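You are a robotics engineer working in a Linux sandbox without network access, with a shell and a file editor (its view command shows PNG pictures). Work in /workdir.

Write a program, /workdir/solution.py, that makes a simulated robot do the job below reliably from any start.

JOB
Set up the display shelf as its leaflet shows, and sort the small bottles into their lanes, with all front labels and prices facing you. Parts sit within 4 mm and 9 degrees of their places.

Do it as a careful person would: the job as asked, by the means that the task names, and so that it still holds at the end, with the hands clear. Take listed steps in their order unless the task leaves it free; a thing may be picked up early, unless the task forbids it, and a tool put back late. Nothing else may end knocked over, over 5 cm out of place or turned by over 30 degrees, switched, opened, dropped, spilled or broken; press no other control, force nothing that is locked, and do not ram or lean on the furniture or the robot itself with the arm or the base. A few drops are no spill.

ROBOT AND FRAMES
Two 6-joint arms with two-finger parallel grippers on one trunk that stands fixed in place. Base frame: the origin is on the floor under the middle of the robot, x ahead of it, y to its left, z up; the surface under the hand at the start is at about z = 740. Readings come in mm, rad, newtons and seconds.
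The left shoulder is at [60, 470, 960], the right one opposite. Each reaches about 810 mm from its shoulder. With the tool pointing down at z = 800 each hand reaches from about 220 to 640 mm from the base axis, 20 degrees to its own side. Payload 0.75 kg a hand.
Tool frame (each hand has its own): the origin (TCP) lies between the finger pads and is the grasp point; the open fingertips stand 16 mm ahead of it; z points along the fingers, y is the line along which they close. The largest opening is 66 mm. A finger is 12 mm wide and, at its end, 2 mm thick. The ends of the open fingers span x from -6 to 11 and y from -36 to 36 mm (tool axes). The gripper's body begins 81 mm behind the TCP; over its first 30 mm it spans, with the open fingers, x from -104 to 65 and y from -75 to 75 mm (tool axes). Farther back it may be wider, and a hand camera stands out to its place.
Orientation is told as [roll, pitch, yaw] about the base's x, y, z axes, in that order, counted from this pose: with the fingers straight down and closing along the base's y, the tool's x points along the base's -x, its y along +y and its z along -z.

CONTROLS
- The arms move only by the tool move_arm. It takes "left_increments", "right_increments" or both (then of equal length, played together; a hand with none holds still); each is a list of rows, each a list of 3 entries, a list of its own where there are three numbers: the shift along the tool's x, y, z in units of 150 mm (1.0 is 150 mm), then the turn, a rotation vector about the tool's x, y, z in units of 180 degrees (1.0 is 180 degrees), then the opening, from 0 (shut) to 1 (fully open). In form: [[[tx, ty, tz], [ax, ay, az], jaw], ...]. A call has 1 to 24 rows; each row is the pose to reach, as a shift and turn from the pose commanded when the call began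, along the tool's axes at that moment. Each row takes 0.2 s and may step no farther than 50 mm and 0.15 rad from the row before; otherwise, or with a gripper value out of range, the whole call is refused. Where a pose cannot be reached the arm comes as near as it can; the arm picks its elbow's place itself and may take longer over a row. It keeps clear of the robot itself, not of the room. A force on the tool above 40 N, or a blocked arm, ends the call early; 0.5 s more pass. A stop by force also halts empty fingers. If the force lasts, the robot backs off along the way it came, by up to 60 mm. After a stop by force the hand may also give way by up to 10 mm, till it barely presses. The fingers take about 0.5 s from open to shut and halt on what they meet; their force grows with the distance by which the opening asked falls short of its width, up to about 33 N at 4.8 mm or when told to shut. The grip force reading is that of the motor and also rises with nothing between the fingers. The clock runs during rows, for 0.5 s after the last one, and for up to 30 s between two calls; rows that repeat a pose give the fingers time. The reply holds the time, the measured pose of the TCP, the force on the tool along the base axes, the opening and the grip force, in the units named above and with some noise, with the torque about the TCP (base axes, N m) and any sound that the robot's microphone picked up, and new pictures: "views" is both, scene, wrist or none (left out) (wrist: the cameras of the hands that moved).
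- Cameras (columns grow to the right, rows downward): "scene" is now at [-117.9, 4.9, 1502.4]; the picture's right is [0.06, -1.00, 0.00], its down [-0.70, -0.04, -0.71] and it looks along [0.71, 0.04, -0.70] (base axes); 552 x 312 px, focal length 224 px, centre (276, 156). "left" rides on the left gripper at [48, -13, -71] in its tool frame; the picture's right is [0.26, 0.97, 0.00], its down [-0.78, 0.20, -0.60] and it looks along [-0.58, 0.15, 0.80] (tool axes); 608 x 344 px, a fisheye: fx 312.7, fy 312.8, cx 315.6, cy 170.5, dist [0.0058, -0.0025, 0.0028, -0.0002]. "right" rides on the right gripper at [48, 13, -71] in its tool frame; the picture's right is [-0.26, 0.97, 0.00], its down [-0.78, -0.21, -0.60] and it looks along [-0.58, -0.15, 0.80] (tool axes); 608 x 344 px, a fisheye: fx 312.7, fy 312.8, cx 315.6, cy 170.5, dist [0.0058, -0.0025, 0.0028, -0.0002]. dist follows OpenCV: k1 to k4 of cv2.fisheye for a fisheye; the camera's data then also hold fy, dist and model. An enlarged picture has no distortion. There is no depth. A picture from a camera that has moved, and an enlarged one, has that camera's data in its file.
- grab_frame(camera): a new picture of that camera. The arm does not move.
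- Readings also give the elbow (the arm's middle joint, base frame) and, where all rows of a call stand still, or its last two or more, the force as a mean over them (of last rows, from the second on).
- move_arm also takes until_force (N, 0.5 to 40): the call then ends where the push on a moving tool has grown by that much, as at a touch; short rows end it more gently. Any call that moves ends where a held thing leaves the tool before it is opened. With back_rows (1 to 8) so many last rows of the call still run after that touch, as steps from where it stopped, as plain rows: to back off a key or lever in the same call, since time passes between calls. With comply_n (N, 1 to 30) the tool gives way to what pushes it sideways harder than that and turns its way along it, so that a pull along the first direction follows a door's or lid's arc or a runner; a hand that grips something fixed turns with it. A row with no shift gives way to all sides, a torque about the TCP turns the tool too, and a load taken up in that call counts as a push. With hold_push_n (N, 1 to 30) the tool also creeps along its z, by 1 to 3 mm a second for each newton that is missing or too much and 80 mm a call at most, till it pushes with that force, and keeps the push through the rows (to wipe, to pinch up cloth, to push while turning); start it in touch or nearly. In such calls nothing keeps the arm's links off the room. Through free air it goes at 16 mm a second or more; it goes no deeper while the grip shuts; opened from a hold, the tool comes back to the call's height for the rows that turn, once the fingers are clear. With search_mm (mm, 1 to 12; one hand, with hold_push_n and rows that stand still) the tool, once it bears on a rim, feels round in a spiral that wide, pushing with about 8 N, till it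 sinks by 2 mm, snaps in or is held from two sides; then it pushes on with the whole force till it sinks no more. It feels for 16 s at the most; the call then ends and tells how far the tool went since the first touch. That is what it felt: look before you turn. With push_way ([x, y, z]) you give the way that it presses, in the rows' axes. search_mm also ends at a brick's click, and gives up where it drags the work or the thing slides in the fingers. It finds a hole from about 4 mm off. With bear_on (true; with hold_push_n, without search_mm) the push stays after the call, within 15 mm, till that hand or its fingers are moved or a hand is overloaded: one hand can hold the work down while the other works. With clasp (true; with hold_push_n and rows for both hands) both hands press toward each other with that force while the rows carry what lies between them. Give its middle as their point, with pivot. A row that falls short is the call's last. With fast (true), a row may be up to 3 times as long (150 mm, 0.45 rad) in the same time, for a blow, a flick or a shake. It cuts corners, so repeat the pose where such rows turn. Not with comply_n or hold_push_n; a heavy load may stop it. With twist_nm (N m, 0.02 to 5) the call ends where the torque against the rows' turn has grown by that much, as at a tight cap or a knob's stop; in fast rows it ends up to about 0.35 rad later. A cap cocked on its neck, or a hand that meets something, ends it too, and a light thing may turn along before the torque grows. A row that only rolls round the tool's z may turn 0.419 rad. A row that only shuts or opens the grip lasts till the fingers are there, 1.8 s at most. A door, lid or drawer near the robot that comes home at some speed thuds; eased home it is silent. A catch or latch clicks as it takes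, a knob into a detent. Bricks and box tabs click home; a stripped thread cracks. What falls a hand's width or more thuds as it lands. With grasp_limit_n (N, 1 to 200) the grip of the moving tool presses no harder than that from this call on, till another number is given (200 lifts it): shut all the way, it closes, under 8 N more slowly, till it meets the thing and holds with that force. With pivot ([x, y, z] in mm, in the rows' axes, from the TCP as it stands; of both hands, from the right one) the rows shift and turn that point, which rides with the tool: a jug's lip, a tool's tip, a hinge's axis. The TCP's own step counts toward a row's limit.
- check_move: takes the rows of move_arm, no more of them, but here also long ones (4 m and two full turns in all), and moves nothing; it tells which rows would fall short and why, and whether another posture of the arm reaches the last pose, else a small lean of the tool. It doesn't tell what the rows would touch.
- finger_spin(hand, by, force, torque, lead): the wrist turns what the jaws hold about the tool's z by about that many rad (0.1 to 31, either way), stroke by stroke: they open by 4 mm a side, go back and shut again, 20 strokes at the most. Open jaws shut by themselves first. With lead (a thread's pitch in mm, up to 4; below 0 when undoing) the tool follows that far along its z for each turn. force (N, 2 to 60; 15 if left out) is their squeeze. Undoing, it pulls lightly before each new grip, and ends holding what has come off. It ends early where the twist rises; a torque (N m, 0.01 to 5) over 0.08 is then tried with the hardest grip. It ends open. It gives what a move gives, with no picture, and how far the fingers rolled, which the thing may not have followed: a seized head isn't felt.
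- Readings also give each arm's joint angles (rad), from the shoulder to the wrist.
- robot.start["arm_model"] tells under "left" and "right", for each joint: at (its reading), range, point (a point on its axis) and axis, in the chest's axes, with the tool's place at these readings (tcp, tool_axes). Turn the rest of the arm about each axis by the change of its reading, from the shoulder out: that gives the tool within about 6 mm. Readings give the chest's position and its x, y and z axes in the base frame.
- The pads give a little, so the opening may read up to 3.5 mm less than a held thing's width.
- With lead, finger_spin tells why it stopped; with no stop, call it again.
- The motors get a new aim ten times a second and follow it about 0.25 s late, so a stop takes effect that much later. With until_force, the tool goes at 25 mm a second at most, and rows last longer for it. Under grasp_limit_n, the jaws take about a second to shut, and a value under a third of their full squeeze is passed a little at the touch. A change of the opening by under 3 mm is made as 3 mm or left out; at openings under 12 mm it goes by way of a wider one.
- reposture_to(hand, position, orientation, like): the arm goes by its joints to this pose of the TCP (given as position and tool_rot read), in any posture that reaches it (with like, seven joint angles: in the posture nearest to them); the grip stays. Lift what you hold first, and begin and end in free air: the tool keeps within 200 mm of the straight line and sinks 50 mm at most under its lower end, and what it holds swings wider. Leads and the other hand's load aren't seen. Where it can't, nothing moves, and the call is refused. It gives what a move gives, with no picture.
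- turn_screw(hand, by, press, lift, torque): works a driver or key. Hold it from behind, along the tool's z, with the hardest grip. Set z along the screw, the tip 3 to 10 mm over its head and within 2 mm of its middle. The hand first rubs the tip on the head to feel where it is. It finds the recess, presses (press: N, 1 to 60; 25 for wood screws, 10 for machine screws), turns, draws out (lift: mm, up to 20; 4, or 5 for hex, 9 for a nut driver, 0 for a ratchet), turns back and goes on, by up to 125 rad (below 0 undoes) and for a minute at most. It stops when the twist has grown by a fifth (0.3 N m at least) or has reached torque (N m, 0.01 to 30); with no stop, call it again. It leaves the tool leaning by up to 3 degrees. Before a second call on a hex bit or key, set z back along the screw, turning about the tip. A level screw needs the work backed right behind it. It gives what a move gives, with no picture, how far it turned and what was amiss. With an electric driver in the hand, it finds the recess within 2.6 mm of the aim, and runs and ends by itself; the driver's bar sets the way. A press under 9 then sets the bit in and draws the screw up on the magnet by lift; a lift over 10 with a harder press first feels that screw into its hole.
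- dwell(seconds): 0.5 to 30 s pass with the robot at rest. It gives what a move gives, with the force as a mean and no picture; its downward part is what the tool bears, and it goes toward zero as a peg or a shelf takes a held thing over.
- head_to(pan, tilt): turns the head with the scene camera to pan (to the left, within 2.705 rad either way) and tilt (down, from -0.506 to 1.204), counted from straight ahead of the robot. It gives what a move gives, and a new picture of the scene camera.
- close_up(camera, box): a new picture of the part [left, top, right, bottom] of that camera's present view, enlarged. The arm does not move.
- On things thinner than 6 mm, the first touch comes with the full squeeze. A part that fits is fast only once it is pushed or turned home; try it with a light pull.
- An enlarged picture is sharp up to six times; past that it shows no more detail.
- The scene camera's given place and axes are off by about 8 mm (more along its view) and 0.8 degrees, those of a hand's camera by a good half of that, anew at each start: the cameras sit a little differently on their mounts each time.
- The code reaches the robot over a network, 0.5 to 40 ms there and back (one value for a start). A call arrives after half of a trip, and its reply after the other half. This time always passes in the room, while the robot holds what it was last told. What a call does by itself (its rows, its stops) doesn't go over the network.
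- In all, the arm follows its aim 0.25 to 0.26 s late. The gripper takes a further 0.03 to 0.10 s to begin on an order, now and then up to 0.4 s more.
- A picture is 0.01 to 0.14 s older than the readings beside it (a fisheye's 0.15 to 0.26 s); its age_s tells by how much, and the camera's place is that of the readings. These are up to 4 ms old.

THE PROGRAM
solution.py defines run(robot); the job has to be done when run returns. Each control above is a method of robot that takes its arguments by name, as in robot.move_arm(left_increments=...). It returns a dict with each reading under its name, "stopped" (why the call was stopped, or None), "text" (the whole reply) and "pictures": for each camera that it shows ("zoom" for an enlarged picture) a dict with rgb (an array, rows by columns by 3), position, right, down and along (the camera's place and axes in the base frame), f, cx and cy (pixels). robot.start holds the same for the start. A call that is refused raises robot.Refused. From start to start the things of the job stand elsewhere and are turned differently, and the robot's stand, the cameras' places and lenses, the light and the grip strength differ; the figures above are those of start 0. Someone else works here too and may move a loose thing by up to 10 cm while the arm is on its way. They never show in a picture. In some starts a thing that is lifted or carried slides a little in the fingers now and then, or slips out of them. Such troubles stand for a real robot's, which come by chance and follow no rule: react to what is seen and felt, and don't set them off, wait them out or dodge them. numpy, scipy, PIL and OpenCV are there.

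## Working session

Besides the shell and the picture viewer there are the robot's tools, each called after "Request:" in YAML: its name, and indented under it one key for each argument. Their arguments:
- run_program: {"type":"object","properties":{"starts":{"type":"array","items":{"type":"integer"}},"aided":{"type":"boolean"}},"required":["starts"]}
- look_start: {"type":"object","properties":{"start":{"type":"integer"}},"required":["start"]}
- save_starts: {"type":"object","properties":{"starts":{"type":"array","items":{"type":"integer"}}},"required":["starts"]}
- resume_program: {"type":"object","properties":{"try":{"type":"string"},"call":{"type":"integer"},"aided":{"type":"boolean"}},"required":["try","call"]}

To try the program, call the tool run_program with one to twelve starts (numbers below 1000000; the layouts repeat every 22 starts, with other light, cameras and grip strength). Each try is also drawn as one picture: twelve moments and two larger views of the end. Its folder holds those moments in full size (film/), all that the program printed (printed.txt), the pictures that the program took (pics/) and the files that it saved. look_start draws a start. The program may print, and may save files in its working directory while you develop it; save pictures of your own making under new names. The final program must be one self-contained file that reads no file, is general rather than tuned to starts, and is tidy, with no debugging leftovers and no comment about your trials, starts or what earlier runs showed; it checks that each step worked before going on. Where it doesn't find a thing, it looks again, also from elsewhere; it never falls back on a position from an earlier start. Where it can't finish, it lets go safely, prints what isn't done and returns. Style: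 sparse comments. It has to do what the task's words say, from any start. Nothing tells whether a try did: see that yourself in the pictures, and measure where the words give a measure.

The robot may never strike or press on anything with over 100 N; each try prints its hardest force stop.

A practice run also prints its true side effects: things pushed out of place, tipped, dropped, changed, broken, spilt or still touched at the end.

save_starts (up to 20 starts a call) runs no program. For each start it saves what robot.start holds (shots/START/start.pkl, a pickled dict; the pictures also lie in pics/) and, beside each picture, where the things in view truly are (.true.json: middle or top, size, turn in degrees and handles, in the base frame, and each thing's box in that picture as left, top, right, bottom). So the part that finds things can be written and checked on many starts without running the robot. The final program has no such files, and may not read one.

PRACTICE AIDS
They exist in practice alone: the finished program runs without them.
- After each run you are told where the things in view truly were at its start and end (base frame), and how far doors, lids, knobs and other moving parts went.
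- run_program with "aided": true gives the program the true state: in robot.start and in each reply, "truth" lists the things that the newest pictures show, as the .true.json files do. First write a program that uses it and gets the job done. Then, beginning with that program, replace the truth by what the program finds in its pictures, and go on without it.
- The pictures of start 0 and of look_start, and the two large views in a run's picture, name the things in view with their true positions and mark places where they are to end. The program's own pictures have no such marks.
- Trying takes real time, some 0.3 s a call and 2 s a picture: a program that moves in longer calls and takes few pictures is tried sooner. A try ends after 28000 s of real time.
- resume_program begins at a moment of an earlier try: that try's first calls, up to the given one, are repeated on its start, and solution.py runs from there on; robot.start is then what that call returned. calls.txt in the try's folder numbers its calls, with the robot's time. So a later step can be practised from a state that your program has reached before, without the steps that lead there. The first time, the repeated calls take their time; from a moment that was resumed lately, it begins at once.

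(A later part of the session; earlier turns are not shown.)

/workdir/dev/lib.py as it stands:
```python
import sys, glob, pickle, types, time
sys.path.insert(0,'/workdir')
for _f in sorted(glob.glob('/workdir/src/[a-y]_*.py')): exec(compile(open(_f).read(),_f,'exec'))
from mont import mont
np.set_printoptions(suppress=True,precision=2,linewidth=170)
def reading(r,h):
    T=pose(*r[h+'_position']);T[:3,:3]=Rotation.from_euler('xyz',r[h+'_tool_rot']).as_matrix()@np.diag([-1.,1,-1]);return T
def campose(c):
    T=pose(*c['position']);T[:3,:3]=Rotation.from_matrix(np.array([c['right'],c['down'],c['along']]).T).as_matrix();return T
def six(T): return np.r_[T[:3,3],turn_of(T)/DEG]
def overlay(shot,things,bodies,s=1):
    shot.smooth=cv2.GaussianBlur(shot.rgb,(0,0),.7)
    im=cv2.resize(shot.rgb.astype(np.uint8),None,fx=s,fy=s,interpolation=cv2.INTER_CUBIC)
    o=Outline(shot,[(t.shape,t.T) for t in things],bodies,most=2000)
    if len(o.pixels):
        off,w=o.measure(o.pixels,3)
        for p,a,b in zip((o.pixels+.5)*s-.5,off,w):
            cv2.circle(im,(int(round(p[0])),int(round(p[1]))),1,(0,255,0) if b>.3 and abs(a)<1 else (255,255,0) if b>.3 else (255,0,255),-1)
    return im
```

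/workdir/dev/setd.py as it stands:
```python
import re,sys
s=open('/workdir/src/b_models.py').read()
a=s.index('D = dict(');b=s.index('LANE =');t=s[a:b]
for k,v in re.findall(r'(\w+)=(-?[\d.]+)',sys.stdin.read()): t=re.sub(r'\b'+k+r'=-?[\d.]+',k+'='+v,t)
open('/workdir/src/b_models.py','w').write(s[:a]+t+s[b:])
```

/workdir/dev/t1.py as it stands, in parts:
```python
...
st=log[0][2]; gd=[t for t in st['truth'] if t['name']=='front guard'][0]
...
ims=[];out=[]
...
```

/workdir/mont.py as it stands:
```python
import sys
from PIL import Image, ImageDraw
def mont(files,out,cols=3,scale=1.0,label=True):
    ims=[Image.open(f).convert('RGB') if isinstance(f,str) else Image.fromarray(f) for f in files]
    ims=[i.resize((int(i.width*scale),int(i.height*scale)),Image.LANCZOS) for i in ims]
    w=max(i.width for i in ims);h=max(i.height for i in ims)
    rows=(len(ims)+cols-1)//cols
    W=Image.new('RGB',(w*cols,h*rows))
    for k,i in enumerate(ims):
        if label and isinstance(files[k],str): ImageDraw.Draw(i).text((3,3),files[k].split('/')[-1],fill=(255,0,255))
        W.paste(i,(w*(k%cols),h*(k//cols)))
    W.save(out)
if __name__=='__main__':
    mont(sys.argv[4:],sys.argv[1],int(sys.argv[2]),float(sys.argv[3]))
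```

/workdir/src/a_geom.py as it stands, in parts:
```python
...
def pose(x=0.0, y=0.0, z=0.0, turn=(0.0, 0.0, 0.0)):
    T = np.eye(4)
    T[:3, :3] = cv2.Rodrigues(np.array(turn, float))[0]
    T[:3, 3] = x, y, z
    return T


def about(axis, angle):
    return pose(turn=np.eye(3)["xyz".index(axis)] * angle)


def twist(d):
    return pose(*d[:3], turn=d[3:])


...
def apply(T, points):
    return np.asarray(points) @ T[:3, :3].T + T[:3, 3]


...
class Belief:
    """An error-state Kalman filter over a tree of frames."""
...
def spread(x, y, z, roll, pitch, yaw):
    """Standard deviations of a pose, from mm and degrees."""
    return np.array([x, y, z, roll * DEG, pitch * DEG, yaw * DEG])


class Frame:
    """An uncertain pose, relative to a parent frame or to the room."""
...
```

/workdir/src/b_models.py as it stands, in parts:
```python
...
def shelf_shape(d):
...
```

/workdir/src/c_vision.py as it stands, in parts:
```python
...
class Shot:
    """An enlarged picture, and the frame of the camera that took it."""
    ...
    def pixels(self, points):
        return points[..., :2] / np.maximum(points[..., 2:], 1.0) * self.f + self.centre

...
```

```bash
cd /workdir/dev; grep -o 'deck=[0-9.]*' ../src/b_models.py; for s in 8 1 3; do python3 t1.py $s >/dev/null; done; python3 cal_shelf.py > o.txt; cat o.txt; python3 setd.py < o.txt
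cat > t2.py <<'E'
from lib import *
d=types.SimpleNamespace(**D);ims=[]
log=pickle.load(open(f'/workdir/runs/006_start8/log.pkl','rb'));sT,cT,Ts,out=pickle.load(open(f'loc8.pkl','rb'))
sh=shelf_shape(d)
def el(T):
    v=T[:3,3]-apply(sT,[-34,0,10]);return v[2]/max(-v[0],1)
for i,h,q,T,L in sorted(out,key=lambda o:el(o[3]))[:2]:
    B=Belief();C=Frame(B,T,np.ones(6));S=Frame(B,sT,np.ones(6),shape=sh);s=Shot(log[i][2]['pictures']['zoom'],C)
    u,v=(s.pixels(apply(inv(T)@sT,[-34,0,10]))*3).astype(int);im=overlay(s,[S],[(sh,sT)],3);ims.append(im[max(v-180,0):v+180,300:1500])
mont(ims,'/workdir/m.png',1)
E
rm -f ../m*.png; python3 t2.py
```

```text
deck=16.67
107
median 0.255
P=78.06, deck=16.67, xf=-34.57, xb=173.25(0.5), W=167.41, xt=-25.02, pw=5.65, pl=35.74, pin=2.44, plin=32.55, pb=1.32, ph=11.79, z0=1.10, z1=-0.01, xp=9.10, yp0=153.95, yp1=166.16, qin=2.51, qb=1.85, qh=25.79, yq=162.04, ro=5.65, rh=7.84, rb=0.73, cf0=6.14, cf1=15.14, cr0=158.81, cr1=168.06, ch=11.84, gb=2.44, gc=1.37, wy0=154.09, wy1=157.82, wh=34.40, wx0=9.18, wx1=171.56, sx=44.76, sy=95.26, sz=8.16, sw=6.09, sh=20.22, se=4.02, si=3.04, sb=1.14, dp=34.04, tx=44.58, ty=94.89, tpx=24.00, tpy=47.99, gx=24.98, gy=174.35, r1=17.53(0.5), r2=13.17(0.5), r3=0.01(0.3)
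```

View /workdir/m.png

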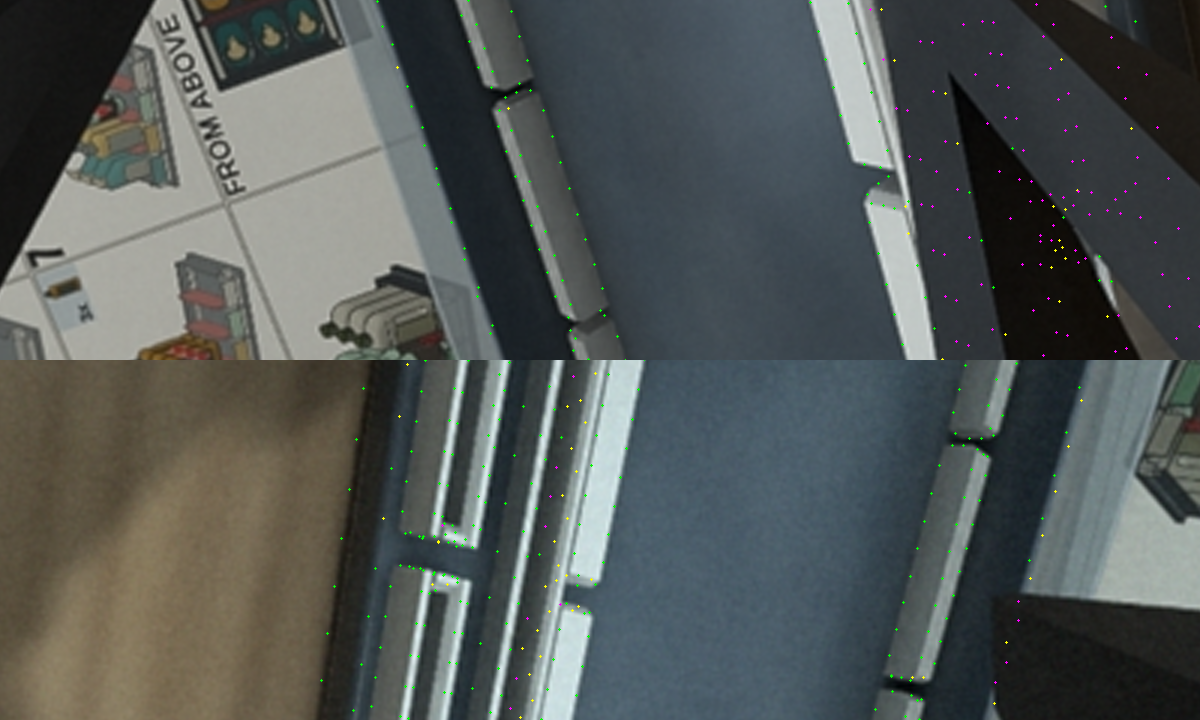

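```bash
cd /workdir; echo "rb=1.4 P=78.0 r3=0.5" | python3 dev/setd.py; cat > src/d_kin.py <<'E'

# ---------------------------------------------------------------- arm kinematics

DOWN = about("y", np.pi)
UPPER_ARM, FOREARM, TOOL, ELBOW_CRANK = 305.9, 300.0, 199.7, 0.1958


class Chain:
    """One arm: base turn, shoulder, elbow and a spherical wrist."""

    def __init__(self, model, chest):
        self.sense = model["axis"][0][2]
        self.shoulder = np.add(model["point"][1], np.round(chest))
        self.limits = np.delete(model["range"], 2, axis=0)

    def forward(self, q):
        """The tool's pose, and each joint's point and axis."""
        base = pose(*self.shoulder) @ about("z", self.sense * q[0])
        elbow = base @ about("y", q[1] + ELBOW_CRANK) @ pose(z=UPPER_ARM) @ about("y", q[2] - ELBOW_CRANK)
        wrist = elbow @ pose(z=FOREARM) @ about("z", self.sense * q[3])
        tool = wrist @ about("y", q[4]) @ about("z", self.sense * q[5]) @ pose(z=TOOL)
        points = np.array([T[:3, 3] for T in (base, base, elbow, wrist, wrist, wrist)])
        axes = np.array([self.sense * base[:3, 2], base[:3, 1], base[:3, 1],
                         self.sense * elbow[:3, 2], wrist[:3, 1], self.sense * tool[:3, 2]])
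        return tool, points, axes

    def inverse(self, tools):
        """Joint angles for a stack of poses, elbow up and wrist bent down, and the wrist's distances."""
        x, y, z = (tools[:, :3, 3] - TOOL * tools[:, :3, 2] - self.shoulder).T
        out, heading = np.hypot(x, y), np.arctan2(y, x)
        reach = np.hypot(out, z)
        bend = np.arccos(np.clip((reach ** 2 - UPPER_ARM ** 2 - FOREARM ** 2) / (2 * UPPER_ARM * FOREARM), -1, 1))
        upper = np.arctan2(out, z) - np.arctan2(FOREARM * np.sin(bend), UPPER_ARM + FOREARM * np.cos(bend))
        forearm = Rotation.from_euler("ZY", np.c_[heading, upper + bend]).as_matrix()
        M = forearm.transpose(0, 2, 1) @ tools[:, :3, :3]
        return np.c_[self.sense * heading, upper - ELBOW_CRANK, bend + ELBOW_CRANK,
                     self.sense * np.arctan2(M[:, 1, 2], M[:, 0, 2]), np.arccos(np.clip(M[:, 2, 2], -1, 1)),
                     self.sense * np.arctan2(M[:, 2, 1], -M[:, 2, 0])], reach

    def weights(self, q, load):
        """Gravity's torque on each joint (N m), from the arm itself and from a load (kg) at the tool."""
        tool, points, axes = self.forward(q)
        masses = [(2, (points[1] + points[2]) / 2, 1.0), (3, (points[2] + points[3]) / 2, 1.0),
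                  (4, points[3], 0.4), (5, apply(tool, (0, 0, -120)), 0.7), (6, apply(tool, (-80, 0, -120)), 0.1)]

        def torque(joints, place, mass):
            return (np.cross(place - points, (0, 0, -0.00981 * mass)) * axes).sum(1) * (np.arange(6) < joints)

        return sum(torque(*mass) for mass in masses), torque(6, tool[:3, 3], load)

E
cat > dev/t3.py <<'E'
from lib import *
from scipy.optimize import least_squares
data={}
for S in(3,8,1):
    log=pickle.load(open(f'/workdir/runs/006_start{S}/log.pkl','rb'));sT,cT,Ts,out=pickle.load(open(f'loc{S}.pkl','rb'));st=log[0][2]
    for h in('left','right'):
        ch=Chain(st['arm_model'][h],st['chest position'])
        o=[x for x in out if x[1]==h and x[2] and x[2]>.72 and (S!=1 or x[0]<92)]
        Q=np.array([np.delete(log[x[0]-1][2][h+'_joint angles'],2) for x in o]);Rd=np.array([reading(log[x[0]-1][2],h) for x in o])
        Q2=ch.inverse(Rd)[0]; ok=abs(Q-Q2).max(1)<.02; o=[x for x,k in zip(o,ok) if k];Q,Q2,Rd=Q[ok],Q2[ok],Rd[ok]
        prev=np.array([np.delete([l for l in log[:x[0]-1] if 'left_position' in l[2]][-1][2][h+'_joint angles'],2) for x in o])
        cm=[]
        for x in o:
            p,R=log[x[0]-1][1]['cmd'][h];T=pose(*p);T[:3,:3]=R;cm.append(T)
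        M0=o[0][4];M=M0@twist(np.median([six(inv(M0)@x[4]) for x in o],0)*[1,1,1,DEG,DEG,DEG])
        data[S,h]=dict(model=st['arm_model'][h],Q=Q,Q2=Q2,Rd=Rd,C=np.array([x[3] for x in o]),M=M,prev=prev,cmd=np.array(cm),idx=[x[0] for x in o],given=np.array([campose(log[x[0]][2]['pictures']['zoom']) for x in o]))
        print(S,h,len(o),'ik-read',((Q-Q2).mean(0)*1000).round(1),((Q-Q2).std(0)*1000).round(1),'mount sd',np.std([six(inv(M0)@x[4]) for x in o],0))
pickle.dump(data,open('arm.pkl','wb'))
E
cat > dev/t4.py <<'E'
from lib import *
from scipy.optimize import least_squares
data=pickle.load(open('arm.pkl','rb'))
for key,a in data.items():
    ch=Chain(a['model'],[0,0,960]);Q=a['Q2'];tau=np.array([ch.weights(q,0)[0] for q in Q])
    print(key)
    for mode in range(4):
        def res(x,raw=False):
            r=np.array([six(inv(twist(x[18:24]*(mode>1))@ch.forward(q+x[:6]+(mode>0)*x[6:12]*t+(mode>2)*x[24:30]*np.sign(q-p))[0])@C@inv(twist(x[12:18])@a['M'])) for q,t,C,p in zip(Q,tau,a['C'],a['prev'])])
            if raw: return r
            return np.r_[(r*[1,1,1,4,4,4]).ravel()*3,x[:6]/.05,x[6:12]/.02,x[12:18]/spread(3,3,3,1,1,1),x[18:24]/spread(5,5,5,.3,.3,.3),x[24:]/.02]
        x=least_squares(res,np.zeros(30),loss='soft_l1',x_scale='jac').x
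        print('  ',mode,res(x,True).std(0),*([] if mode in(0,2) else ['off',(x[:6]/DEG).round(1),'flex',(x[6:12]/DEG).round(2),'m',(x[12:15]).round(1),(x[15:18]/DEG).round(1)]),*(['b',x[18:21].round(1),'play',x[24:]/DEG] if mode==3 else []))
E
cd dev; for s in 8 1 3; do python3 t1.py $s >/dev/null; done; python3 t3.py; python3 t4.py
```

```text
3 left 25 ik-read [-0.1 -0.1 -0.4  1.1  0.2 -1.9] [0.5 1.  1.7 2.5 1.7 2.6] mount sd [0.06 0.04 0.04 0.03 0.04 0.02]
3 right 25 ik-read [-0.1 -0.7  0.6  0.4 -0.2 -1. ] [0.5 1.5 2.6 1.1 2.1 1. ] mount sd [0.86 1.76 3.25 0.15 0.09 0.29]
8 left 24 ik-read [-0.1  0.1 -0.7  0.7  0.3 -1.7] [0.7 1.7 3.3 2.4 2.1 2.7] mount sd [0.18 0.08 0.07 0.06 0.09 0.02]
8 right 25 ik-read [-0.3  0.2 -0.9  0.2  0.4 -1.1] [0.5 2.1 3.9 1.5 2.4 1.9] mount sd [0.39 0.45 1.09 0.04 0.06 0.13]
1 left 24 ik-read [ 0.1 -0.4  0.4  0.1 -0.2 -0.8] [0.6 0.6 1.2 1.7 1.3 1.4] mount sd [0.33 0.43 1.14 0.04 0.05 0.11]
1 right 12 ik-read [-0.2 -1.1  2.  -0.3 -1.  -0.2] [0.9 3.  6.3 1.2 3.8 1.9] mount sd [0.78 0.8  1.9  0.04 0.1  0.19]
(3, 'left')
   0 [0.54 0.57 0.25 0.09 0.11 0.13]
   1 [0.43 0.43 0.27 0.08 0.11 0.1 ] off [-0.  -0.4 -0.8  0.8 -0.4  1.2] flex [ 0.    0.    0.21  0.43  0.59 -1.09] m [-0.   0.2  0.3] [ 0.1  0.2 -0.2]
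   2 [0.18 0.25 0.21 0.05 0.06 0.11]
   3 [0.18 0.25 0.21 0.05 0.05 0.1 ] off [-0.1 -0.1 -0.7  0.7 -0.1  1.1] flex [-0.    0.    0.07  0.13  0.04 -0.17] m [-0.1 -0.  -0.2] [-0.   0.2 -0.1] b [-4.2 -3.2  0.9] play [ 0.    0.    0.01 -0.01  0.   -0.03]
(3, 'right')
   0 [0.67 0.71 0.53 0.13 0.11 0.18]
   1 [0.57 0.61 0.5  0.15 0.12 0.17] off [-0.6 -1.3  1.   2.2 -1.1  3. ] flex [-0.    0.04  0.02  0.39 -0.11 -0.87] m [-0.3  0.   1.3] [-0.1  0.3  0.3]
   2 [0.31 0.6  0.5  0.11 0.08 0.14]
   3 [0.34 0.58 0.49 0.1  0.08 0.13] off [-0.7 -0.  -0.2  2.3 -0.8  2.8] flex [ 0.    0.    0.06 -0.12 -0.13  0.07] m [ 0.1 -0.1  0.2] [0.  0.3 0.3] b [-0.8  0.8  0.7] play [ 0.   -0.01 -0.02 -0.05 -0.05 -0.02]
(8, 'left')
   0 [1.92 1.28 1.27 0.24 0.24 0.38]
   1 [1.98 1.06 1.27 0.25 0.33 0.35] off [ 0.2  2.2 -1.9 -2.9  2.8 -0.1] flex [ 0.   -0.05  0.   -1.22 -0.14 -0.29] m [ 0.3 -0.4 -2.3] [-0.4  0.2 -0.1]
   2 [2.19 0.55 0.8  0.16 0.19 0.26]
   3 [2.21 0.54 0.78 0.15 0.19 0.25] off [ 0.6  0.6 -0.3 -2.8  2.5  0.1] flex [-0.   -0.01  0.05 -0.14 -0.15 -0.97] m [ 0.1 -0.1  0. ] [ 0.   0.1 -0.6] b [12.1  1.8  0. ] play [ 0.01 -0.01 -0.   -0.01  0.    0.  ]
(8, 'right')
   0 [0.97 1.04 1.76 0.36 0.3  0.47]
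   1 [0.94 1.07 1.81 0.34 0.32 0.45] off [-0.8  0.8 -1.4  1.4  2.1 -1.2] flex [ 0.   -0.03  0.1  -0.55 -0.43  3.85] m [ 0.2 -0.3 -1. ] [ 0.3  0.2 -0.3]
   2 [0.65 0.93 1.71 0.25 0.18 0.44]
   3 [0.64 0.91 1.72 0.25 0.18 0.44] off [-0.3  0.  -0.4  1.1  1.9 -1. ] flex [0.   0.   0.02 0.04 0.   1.18] m [-0.1 -0.1  0.6] [ 0.  0. -0.] b [-0.2  0.8  3.2] play [-0.01 -0.02  0.01 -0.    0.01 -0.03]
(1, 'left')
   0 [0.33 0.36 0.31 0.11 0.11 0.09]
   1 [0.34 0.38 0.3  0.1  0.1  0.08] off [-1.   0.  -0.1  1.9  0.7 -3.8] flex [ 0.    0.    0.01 -0.44 -0.07  0.21] m [ 0.  -0.1 -0.6] [0.1 0.  0.2]
   2 [0.2  0.32 0.27 0.07 0.07 0.08]
   3 [0.2  0.32 0.27 0.07 0.06 0.07] off [-0.7  0.5 -0.2  2.   0.7 -3.3] flex [-0.   -0.01  0.01 -0.29 -0.04 -0.23] m [ 0.2 -0.3 -0.6] [ 0.1 -0.   0.3] b [6.7 1.3 1.1] play [-0.01  0.   -0.01 -0.01 -0.02 -0.  ]
(1, 'right')
   0 [1.17 0.71 0.82 0.11 0.2  0.24]
   1 [1.12 0.72 0.91 0.1  0.22 0.25] off [-0.8  0.9 -1.   1.1  1.8 -0.1] flex [ 0.   -0.03  0.02 -0.09  0.06 -0.14] m [-0.1 -0.6 -0.1] [ 0.1  0.1 -0. ]
   2 [1.25 0.34 0.79 0.11 0.15 0.23]
   3 [1.25 0.34 0.78 0.1  0.14 0.2 ] off [-0.5 -0.1  0.1  1.   1.6  0.4] flex [ 0.    0.   -0.06 -0.07  0.3   0.52] m [-0.3  0.1  0.1] [-0.   0.1 -0.1] b [ 2.6 -1.5 -1.4] play [ 0.01  0.   -0.01 -0.02  0.01 -0.06]
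```

```bash
cd /workdir && ls -la . src dev runs
```

```text
.:
total 5664
drwxr-xr-x  8 agent agent    4096 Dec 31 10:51 .
drwxr-xr-x 22 root  root     4096 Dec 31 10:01 ..
-rw-r--r--  1 agent agent   33268 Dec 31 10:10 all.txt
-rw-r--r--  1 agent agent     944 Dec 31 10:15 crop.py
drwxr-xr-x  2 agent agent    4096 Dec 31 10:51 dev
-rw-r--r--  1 agent agent  862403 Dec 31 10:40 f.png
-rw-r--r--  1 agent agent 2141795 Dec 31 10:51 m.png
-rw-r--r--  1 agent agent 2703650 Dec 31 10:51 m1.png
-rw-r--r--  1 agent agent     718 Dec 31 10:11 mont.py
drwxr-xr-x  2 agent agent    4096 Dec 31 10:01 pics
drwxr-xr-x  8 agent agent    4096 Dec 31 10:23 runs
drwxr-xr-x 27 agent agent    4096 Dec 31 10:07 shots
-rw-r--r--  1 agent agent    3517 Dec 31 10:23 solution.py
drwxr-xr-x  2 agent agent    4096 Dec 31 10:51 src
drwxr-xr-x  3 agent agent    4096 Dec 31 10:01 start0

dev:
total 220
drwxr-xr-x 2 agent agent  4096 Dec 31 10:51 .
drwxr-xr-x 8 agent agent  4096 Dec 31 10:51 ..
-rw-r--r-- 1 agent agent 96899 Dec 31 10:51 arm.pkl
-rw-r--r-- 1 agent agent  1761 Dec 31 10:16 ba.py
-rw-r--r-- 1 agent agent  3010 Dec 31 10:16 ba_shelf.py
-rw-r--r-- 1 agent agent  1581 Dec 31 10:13 base0.py
-rw-r--r-- 1 agent agent  2672 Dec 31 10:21 bp.py
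-rw-r--r-- 1 agent agent  1703 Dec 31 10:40 cal_finger.py
-rw-r--r-- 1 agent agent  1439 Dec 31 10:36 cal_shelf.py
-rw-r--r-- 1 agent agent  2612 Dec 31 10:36 calib.py
-rw-r--r-- 1 agent agent  1093 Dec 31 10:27 lib.py
-rw-r--r-- 1 agent agent 20298 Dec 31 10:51 loc1.pkl
-rw-r--r-- 1 agent agent 20298 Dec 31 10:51 loc3.pkl
-rw-r--r-- 1 agent agent 20298 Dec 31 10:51 loc8.pkl
-rw-r--r-- 1 agent agent   585 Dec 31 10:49 o.txt
-rw-r--r-- 1 agent agent   268 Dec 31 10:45 setd.py
-rw-r--r-- 1 agent agent  2738 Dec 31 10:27 t1.py
-rw-r--r-- 1 agent agent   590 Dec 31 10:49 t2.py
-rw-r--r-- 1 agent agent  1375 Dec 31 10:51 t3.py
-rw-r--r-- 1 agent agent   986 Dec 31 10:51 t4.py

runs:
total 32
drwxr-xr-x 8 agent agent 4096 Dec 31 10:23 .
drwxr-xr-x 8 agent agent 4096 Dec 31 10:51 ..
drwxr-xr-x 4 agent agent 4096 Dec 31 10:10 003_start3
drwxr-xr-x 4 agent agent 4096 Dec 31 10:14 004_start3
drwxr-xr-x 4 agent agent 4096 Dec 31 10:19 005_start3
drwxr-xr-x 4 agent agent 4096 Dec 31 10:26 006_start1
drwxr-xr-x 4 agent agent 4096 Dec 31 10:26 006_start3
drwxr-xr-x 4 agent agent 4096 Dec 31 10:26 006_start8

src:
total 36
drwxr-xr-x 2 agent agent  4096 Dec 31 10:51 .
drwxr-xr-x 8 agent agent  4096 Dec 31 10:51 ..
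-rw-r--r-- 1 agent agent  7227 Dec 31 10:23 a_geom.py
-rw-r--r-- 1 agent agent  3980 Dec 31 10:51 b_models.py
-rw-r--r-- 1 agent agent 12277 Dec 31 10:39 c_vision.py
-rw-r--r-- 1 agent agent  2760 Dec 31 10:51 d_kin.py
```

```bash
cd /workdir && cat src/a_geom.py src/b_models.py
```

```text
"""Sets up the display shelf: dividers, front guard, price tickets, then the bottles lane by lane.

Solid models of all things are fitted to the edges in enlarged pictures. The fits feed one joint
estimate of the things, the cameras and the arms' errors, on which every move is planned and checked.
Units are mm and rad; poses are 4 x 4 matrices.
"""
import itertools

import cv2
import numpy as np
from scipy.spatial.transform import Rotation

DEG = np.pi / 180
TABLE_Z = 740.0
inv = np.linalg.inv
norm = np.linalg.norm


class Trouble(Exception):
    """A step did not work."""


# ---------------------------------------------------------------- poses

def pose(x=0.0, y=0.0, z=0.0, turn=(0.0, 0.0, 0.0)):
    T = np.eye(4)
    T[:3, :3] = cv2.Rodrigues(np.array(turn, float))[0]
    T[:3, 3] = x, y, z
    return T


def about(axis, angle):
    return pose(turn=np.eye(3)["xyz".index(axis)] * angle)


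def twist(d):
    return pose(*d[:3], turn=d[3:])


def turn_of(T):
    return Rotation.from_matrix(T[..., :3, :3]).as_rotvec()


def yaw_of(T):
    return np.arctan2(T[1, 0] - T[0, 1], T[0, 0] + T[1, 1])


def lean_of(T):
    return np.arccos(np.clip(T[2, 2], -1, 1))


def apply(T, points):
    return np.asarray(points) @ T[:3, :3].T + T[:3, 3]


def unit(v):
    return v / np.maximum(norm(v, axis=-1, keepdims=True), 1e-9)


def adjoint(T):
    A = np.zeros((6, 6))
    A[:3, :3] = A[3:, 3:] = T[:3, :3]
    A[:3, 3:] = np.cross(T[:3, 3], T[:3, :3], axis=0)
    return A


def between(A, B, share):
    T = A @ pose(turn=turn_of(inv(A) @ B) * share)
    T[:3, 3] += (B[:3, 3] - A[:3, 3]) * share
    return T


# ---------------------------------------------------------------- joint estimate

class Belief:
    """An error-state Kalman filter over a tree of frames."""

    def __init__(self):
        self.cov = np.zeros((0, 0))
        self.frames = []

    def add(self, frame, sigma):
        first = len(self.cov)
        self.cov = np.pad(self.cov, (0, len(sigma)))
        self.cov[first:, first:] = np.diag(np.square(sigma))
        self.frames.append(frame)
        return slice(first, len(self.cov))

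    def shift(self, step):
        for frame in self.frames:
            frame.nudge(step[frame.span])

    def basis(self, rows):
        """The state's directions, of unit prior variance, that these rows can tell apart."""
        cross = self.cov @ rows.T
        values, vectors = np.linalg.eigh(rows @ cross)
        keep = values > 1e-6
        return cross @ vectors[:, keep] / np.sqrt(values[keep])

    def observe(self, rows, misses, sigma):
        cross = self.cov @ rows.T
        gain = cross @ inv(rows @ cross + np.diag(np.square(sigma)))
        self.cov -= gain @ cross.T
        self.cov = (self.cov + self.cov.T) / 2
        self.shift(gain @ misses)


def spread(x, y, z, roll, pitch, yaw):
    """Standard deviations of a pose, from mm and degrees."""
    return np.array([x, y, z, roll * DEG, pitch * DEG, yaw * DEG])


class Frame:
    """An uncertain pose, relative to a parent frame or to the room."""

    def __init__(self, belief, local, sigma, parent=None, shape=None, name=""):
        self.belief, self.local, self.parent, self.shape, self.name = belief, local, parent, shape, name
        self.span = belief.add(self, sigma)

    @property
    def T(self):
        return self.local if self.parent is None else self.parent.T @ self.local

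    def jacobian(self):
        J = np.zeros((6, len(self.belief.cov))) if self.parent is None else self.parent.jacobian()
        J[:, self.span] += adjoint(self.T)
        return J

    def nudge(self, step):
        self.local = self.local @ twist(step)

    def loosen(self, sigma, centre=np.eye(4)):
        A = adjoint(centre)
        self.belief.cov[self.span, self.span] += A @ np.diag(np.square(sigma)) @ A.T

    def reset(self, local, sigma, parent=None):
        self.local, self.parent = local, parent
        self.belief.cov[self.span] = self.belief.cov[:, self.span] = 0
        self.loosen(sigma)

    def rows_against(self, other):
        """How this frame's pose, relative to another and in its own axes, follows from the state."""
        return adjoint(inv(self.T)) @ (self.jacobian() - (0 if other is None else other.jacobian()))

    def attach(self, parent):
        rows, cov = self.rows_against(parent), self.belief.cov
        self.local, self.parent = (self.T if parent is None else inv(parent.T) @ self.T), parent
        cov[self.span] = rows @ cov
        cov[:, self.span] = cov @ rows.T


# ---------------------------------------------------------------- solids

class Shape:
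    """Convex solids and their edges, lofted through stacks of polygons: (rings, colour) pairs.

    A loft without a colour is a rough one: it only hides what lies behind it. Patches are printed
    areas, as (box's low corner, high corner, colour). Slack is how far the real edges may be off.
    """

    def __init__(self, *lofts, patches=(), slack=0.15):
        self.solids, self.patches, self.slack = [], patches, slack
        edges, boxes = [np.zeros((0, 4, 3))], []
        for rings, colour in lofts:
            rings = np.array(rings, float)
            ahead, mid = np.roll(rings, -1, 1), rings.mean(1)
            lid = unit(np.cross(rings - mid[:, None], ahead - mid[:, None]).sum(1))
            sense = np.sign(lid[0] @ (mid[-1] - mid[0]))
            lid *= sense
            side = sense * unit(np.cross(ahead[1:] - rings[:-1], rings[1:] - ahead[:-1]))
            for k, normals in enumerate(side):
                corners = rings[k:k + 2].reshape(-1, 3)
                normals = np.vstack([normals, -lid[k], lid[k + 1]])
                self.solids.append((normals, (corners @ normals.T).max(0), colour))
                boxes.append(list(itertools.product(*zip(corners.min(0), corners.max(0)))))
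            if colour is not None:
                ends = np.ones_like(side[:1])
                faces = np.vstack([-lid[0] * ends, side, lid[-1] * ends])
                edges.append(np.stack([rings, ahead, faces[:-1], faces[1:]], 2).reshape(-1, 4, 3))
                edges.append(np.stack([rings[:-1], rings[1:], side, np.roll(side, 1, 1)], 2).reshape(-1, 4, 3))
        self.edges, self.boxes = np.vstack(edges), np.array(boxes)
        self.low, self.high = self.boxes.min((0, 1)), self.boxes.max((0, 1))
        self.corners = np.array(list(itertools.product(*zip(self.low, self.high))))


def rect(x0, x1, y0, y1, z):
    return [(x0, y0, z), (x1, y0, z), (x1, y1, z), (x0, y1, z)]


def block(x0, x1, y0, y1, z0, z1, colour=None, bevel=None):
    """A box; bevel gives the top's insets on its four sides and the height of the slope."""
    if bevel is None:
        return [rect(x0, x1, y0, y1, z0), rect(x0, x1, y0, y1, z1)], colour
    a, b, c, d, height = bevel
    return [rect(x0, x1, y0, y1, z0), rect(x0, x1, y0, y1, z1 - height),
            rect(x0 + a, x1 - b, y0 + c, y1 - d, z1)], colour


def moved(lofts, x=0.0, y=0.0):
    return [(np.array(rings) + (x, y, 0), colour) for rings, colour in lofts]


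def paired(axis, *lofts):
    mirror = np.where(np.arange(3) == "xyz".index(axis), -1, 1)
    return list(lofts) + [(np.array(rings) * mirror, colour) for rings, colour in lofts]


# ---------------------------------------------------------------- models of the things
# A thing's own axes: origin under its middle, front toward -x, y to the left, z up.

WOOD, CARD, SLATE, WHITE = (150, 116, 86), (146, 112, 80), (84, 92, 106), (228, 224, 222)
GREY, GLASS, RED, BLACK = (150, 150, 152), (196, 200, 206), (196, 44, 42), (4, 4, 4)

D = dict(P=78.0, deck=16.67, xf=-34.57, xb=173.25, W=167.41, xt=-25.02, pw=5.65, pl=35.74, pin=2.44, plin=32.55, pb=1.32, ph=11.79, z0=1.10, z1=-0.01,
         xp=9.10, yp0=153.95, yp1=166.16, qin=2.51, qb=1.85, qh=25.79, yq=162.04, ro=5.65, rh=7.84, rb=1.4,
         cf0=6.14, cf1=15.14, cr0=158.81, cr1=168.06, ch=11.84, gb=2.44, gc=1.37, wy0=154.09, wy1=157.82, wh=34.40, wx0=9.18, wx1=171.56,
         sx=44.76, sy=95.26, sz=8.16, sw=6.09, sh=20.22, se=4.02, si=3.04, sb=1.14, dp=34.04, tx=44.58, ty=94.89, tpx=24.00, tpy=47.99, gx=24.98, gy=174.35,
         ax=81.0, ay=134.0, ah=24.0, r1=17.53, r2=13.17, r3=0.5,
         fc=3.64, ft=5.06, fz=15.79, fth=1.01, fw=17.00, fT=28.25, fw2=25.86, fI=5.62, fy=-0.12)
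LANE = D["P"]
DECK = D["deck"]


def pocket(width, length, outer_width, outer_length, low, high, bevel, colour):
    """A slot along y with a lead-in; widths and lengths are halves."""
    return (paired("x", block(width, outer_width, -outer_length, outer_length, low, high, colour, (bevel, 0, 0, 0, 3)))
            + paired("y", block(-width, width, length, outer_length, low, high, colour, (0, 0, bevel, 0, 3))))


def shelf_shape(d):
    z, P = d.deck, d.P
    lofts = [block(d.xf, d.xb, -d.W, d.W, d.z0, z, SLATE), block(d.cr1, d.wx1, -d.wy0, d.wy0, z, z + d.wh, SLATE)]
    lofts += paired("y", block(d.wx0, d.wx1, d.wy0, d.wy1, z, z + d.wh, SLATE),
                    block(-d.qin, d.qin, d.yq, d.yp1, z, z + d.qh, WHITE, (0, 0, d.qb, 0, 3)),
                    *paired("x", block(d.qin, d.xp, d.yp0, d.yp1, z, z + d.qh, WHITE, (d.qb, 0, 0, 0, 3))))
    lofts += paired("x", block(d.qin, d.ro, -d.yp0, d.yp0, z, z + d.rh, WHITE, (d.rb, 0, 0, 0, 2.5)))
    for lane in (-1.5, -0.5, 0.5, 1.5):
        lofts += moved(pocket(d.pin, d.plin, d.pw, d.pl, z, z + d.ph, d.pb, WHITE), d.xt, lane * P)
        right, left = (-d.wy0 if lane < -1 else (lane - .5) * P + d.gb), (d.wy0 if lane > 1 else (lane + .5) * P - d.gb)
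        for x0, x1 in ((d.cf0, d.cf1), (d.cr0, d.cr1)):
            lofts.append(block(x0, x1, right, left, z, z + d.ch, WHITE, (0, 0, d.gc * (lane > -1), d.gc * (lane < 1), 2.5)))
    return Shape(*lofts)


def stand_shape(d, depth, width, length, slots):
    lofts = [block(-depth, depth, -width, width, d.z1, d.sz, GREY)]
    for x, y in slots:
        lofts += moved(pocket(d.si, length + 1, d.sw, length + d.se, d.sz, d.sh, d.sb, GREY), x, y)
    return Shape(*lofts, slack=0.3)


def plate_shape(length, height, radii, colour, slack=0.15):
    """A 4 mm plate; the radii of its corners go round from the lower left one, by the lower right."""
    outline = []
    for k, radius in enumerate(radii):
        y, z = (length / 2 - radius) * (1, -1, -1, 1)[k], (radius, height - radius)[k > 1]
        for angle in -np.pi / 2 * (k + np.linspace(0, 1, 2 + int(radius ** 0.6))):
            outline.append((y + radius * np.cos(angle), z + radius * np.sin(angle)))
    return Shape(([[(x, y, z) for y, z in outline] for x in (-2, 2)], colour), slack=slack)


def finger_lofts(d, opening):
    y = opening / 2
    tip = [rect(d.fc - d.ft, d.fc + d.ft, y + d.fy, y + d.fy + d.fth, d.fz), rect(d.fc - d.fw2, d.fc + d.fw, y + d.fI, y + d.fT, -44)]
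    cut = np.array(tip[0]) * 0.3 + np.array(tip[1]) * 0.7
    root = [cut, rect(-27, 32, y + 6, y + 26, -44), rect(-29, 34, y + 7, y + 30, -54), rect(-22, 28, y + 7, y + 30, -76)]
    return paired("y", ([tip[0], cut], BLACK), (root, None))


HAND_BODY = [block(-24, 26, -78, 78, -102, -74), block(-36, 36, -36, 36, -225, -102),
             ([rect(-116, -58, -24, 24, -102), rect(-116, -30, -24, 24, -124), rect(-80, -30, -24, 24, -148)], None)]
```

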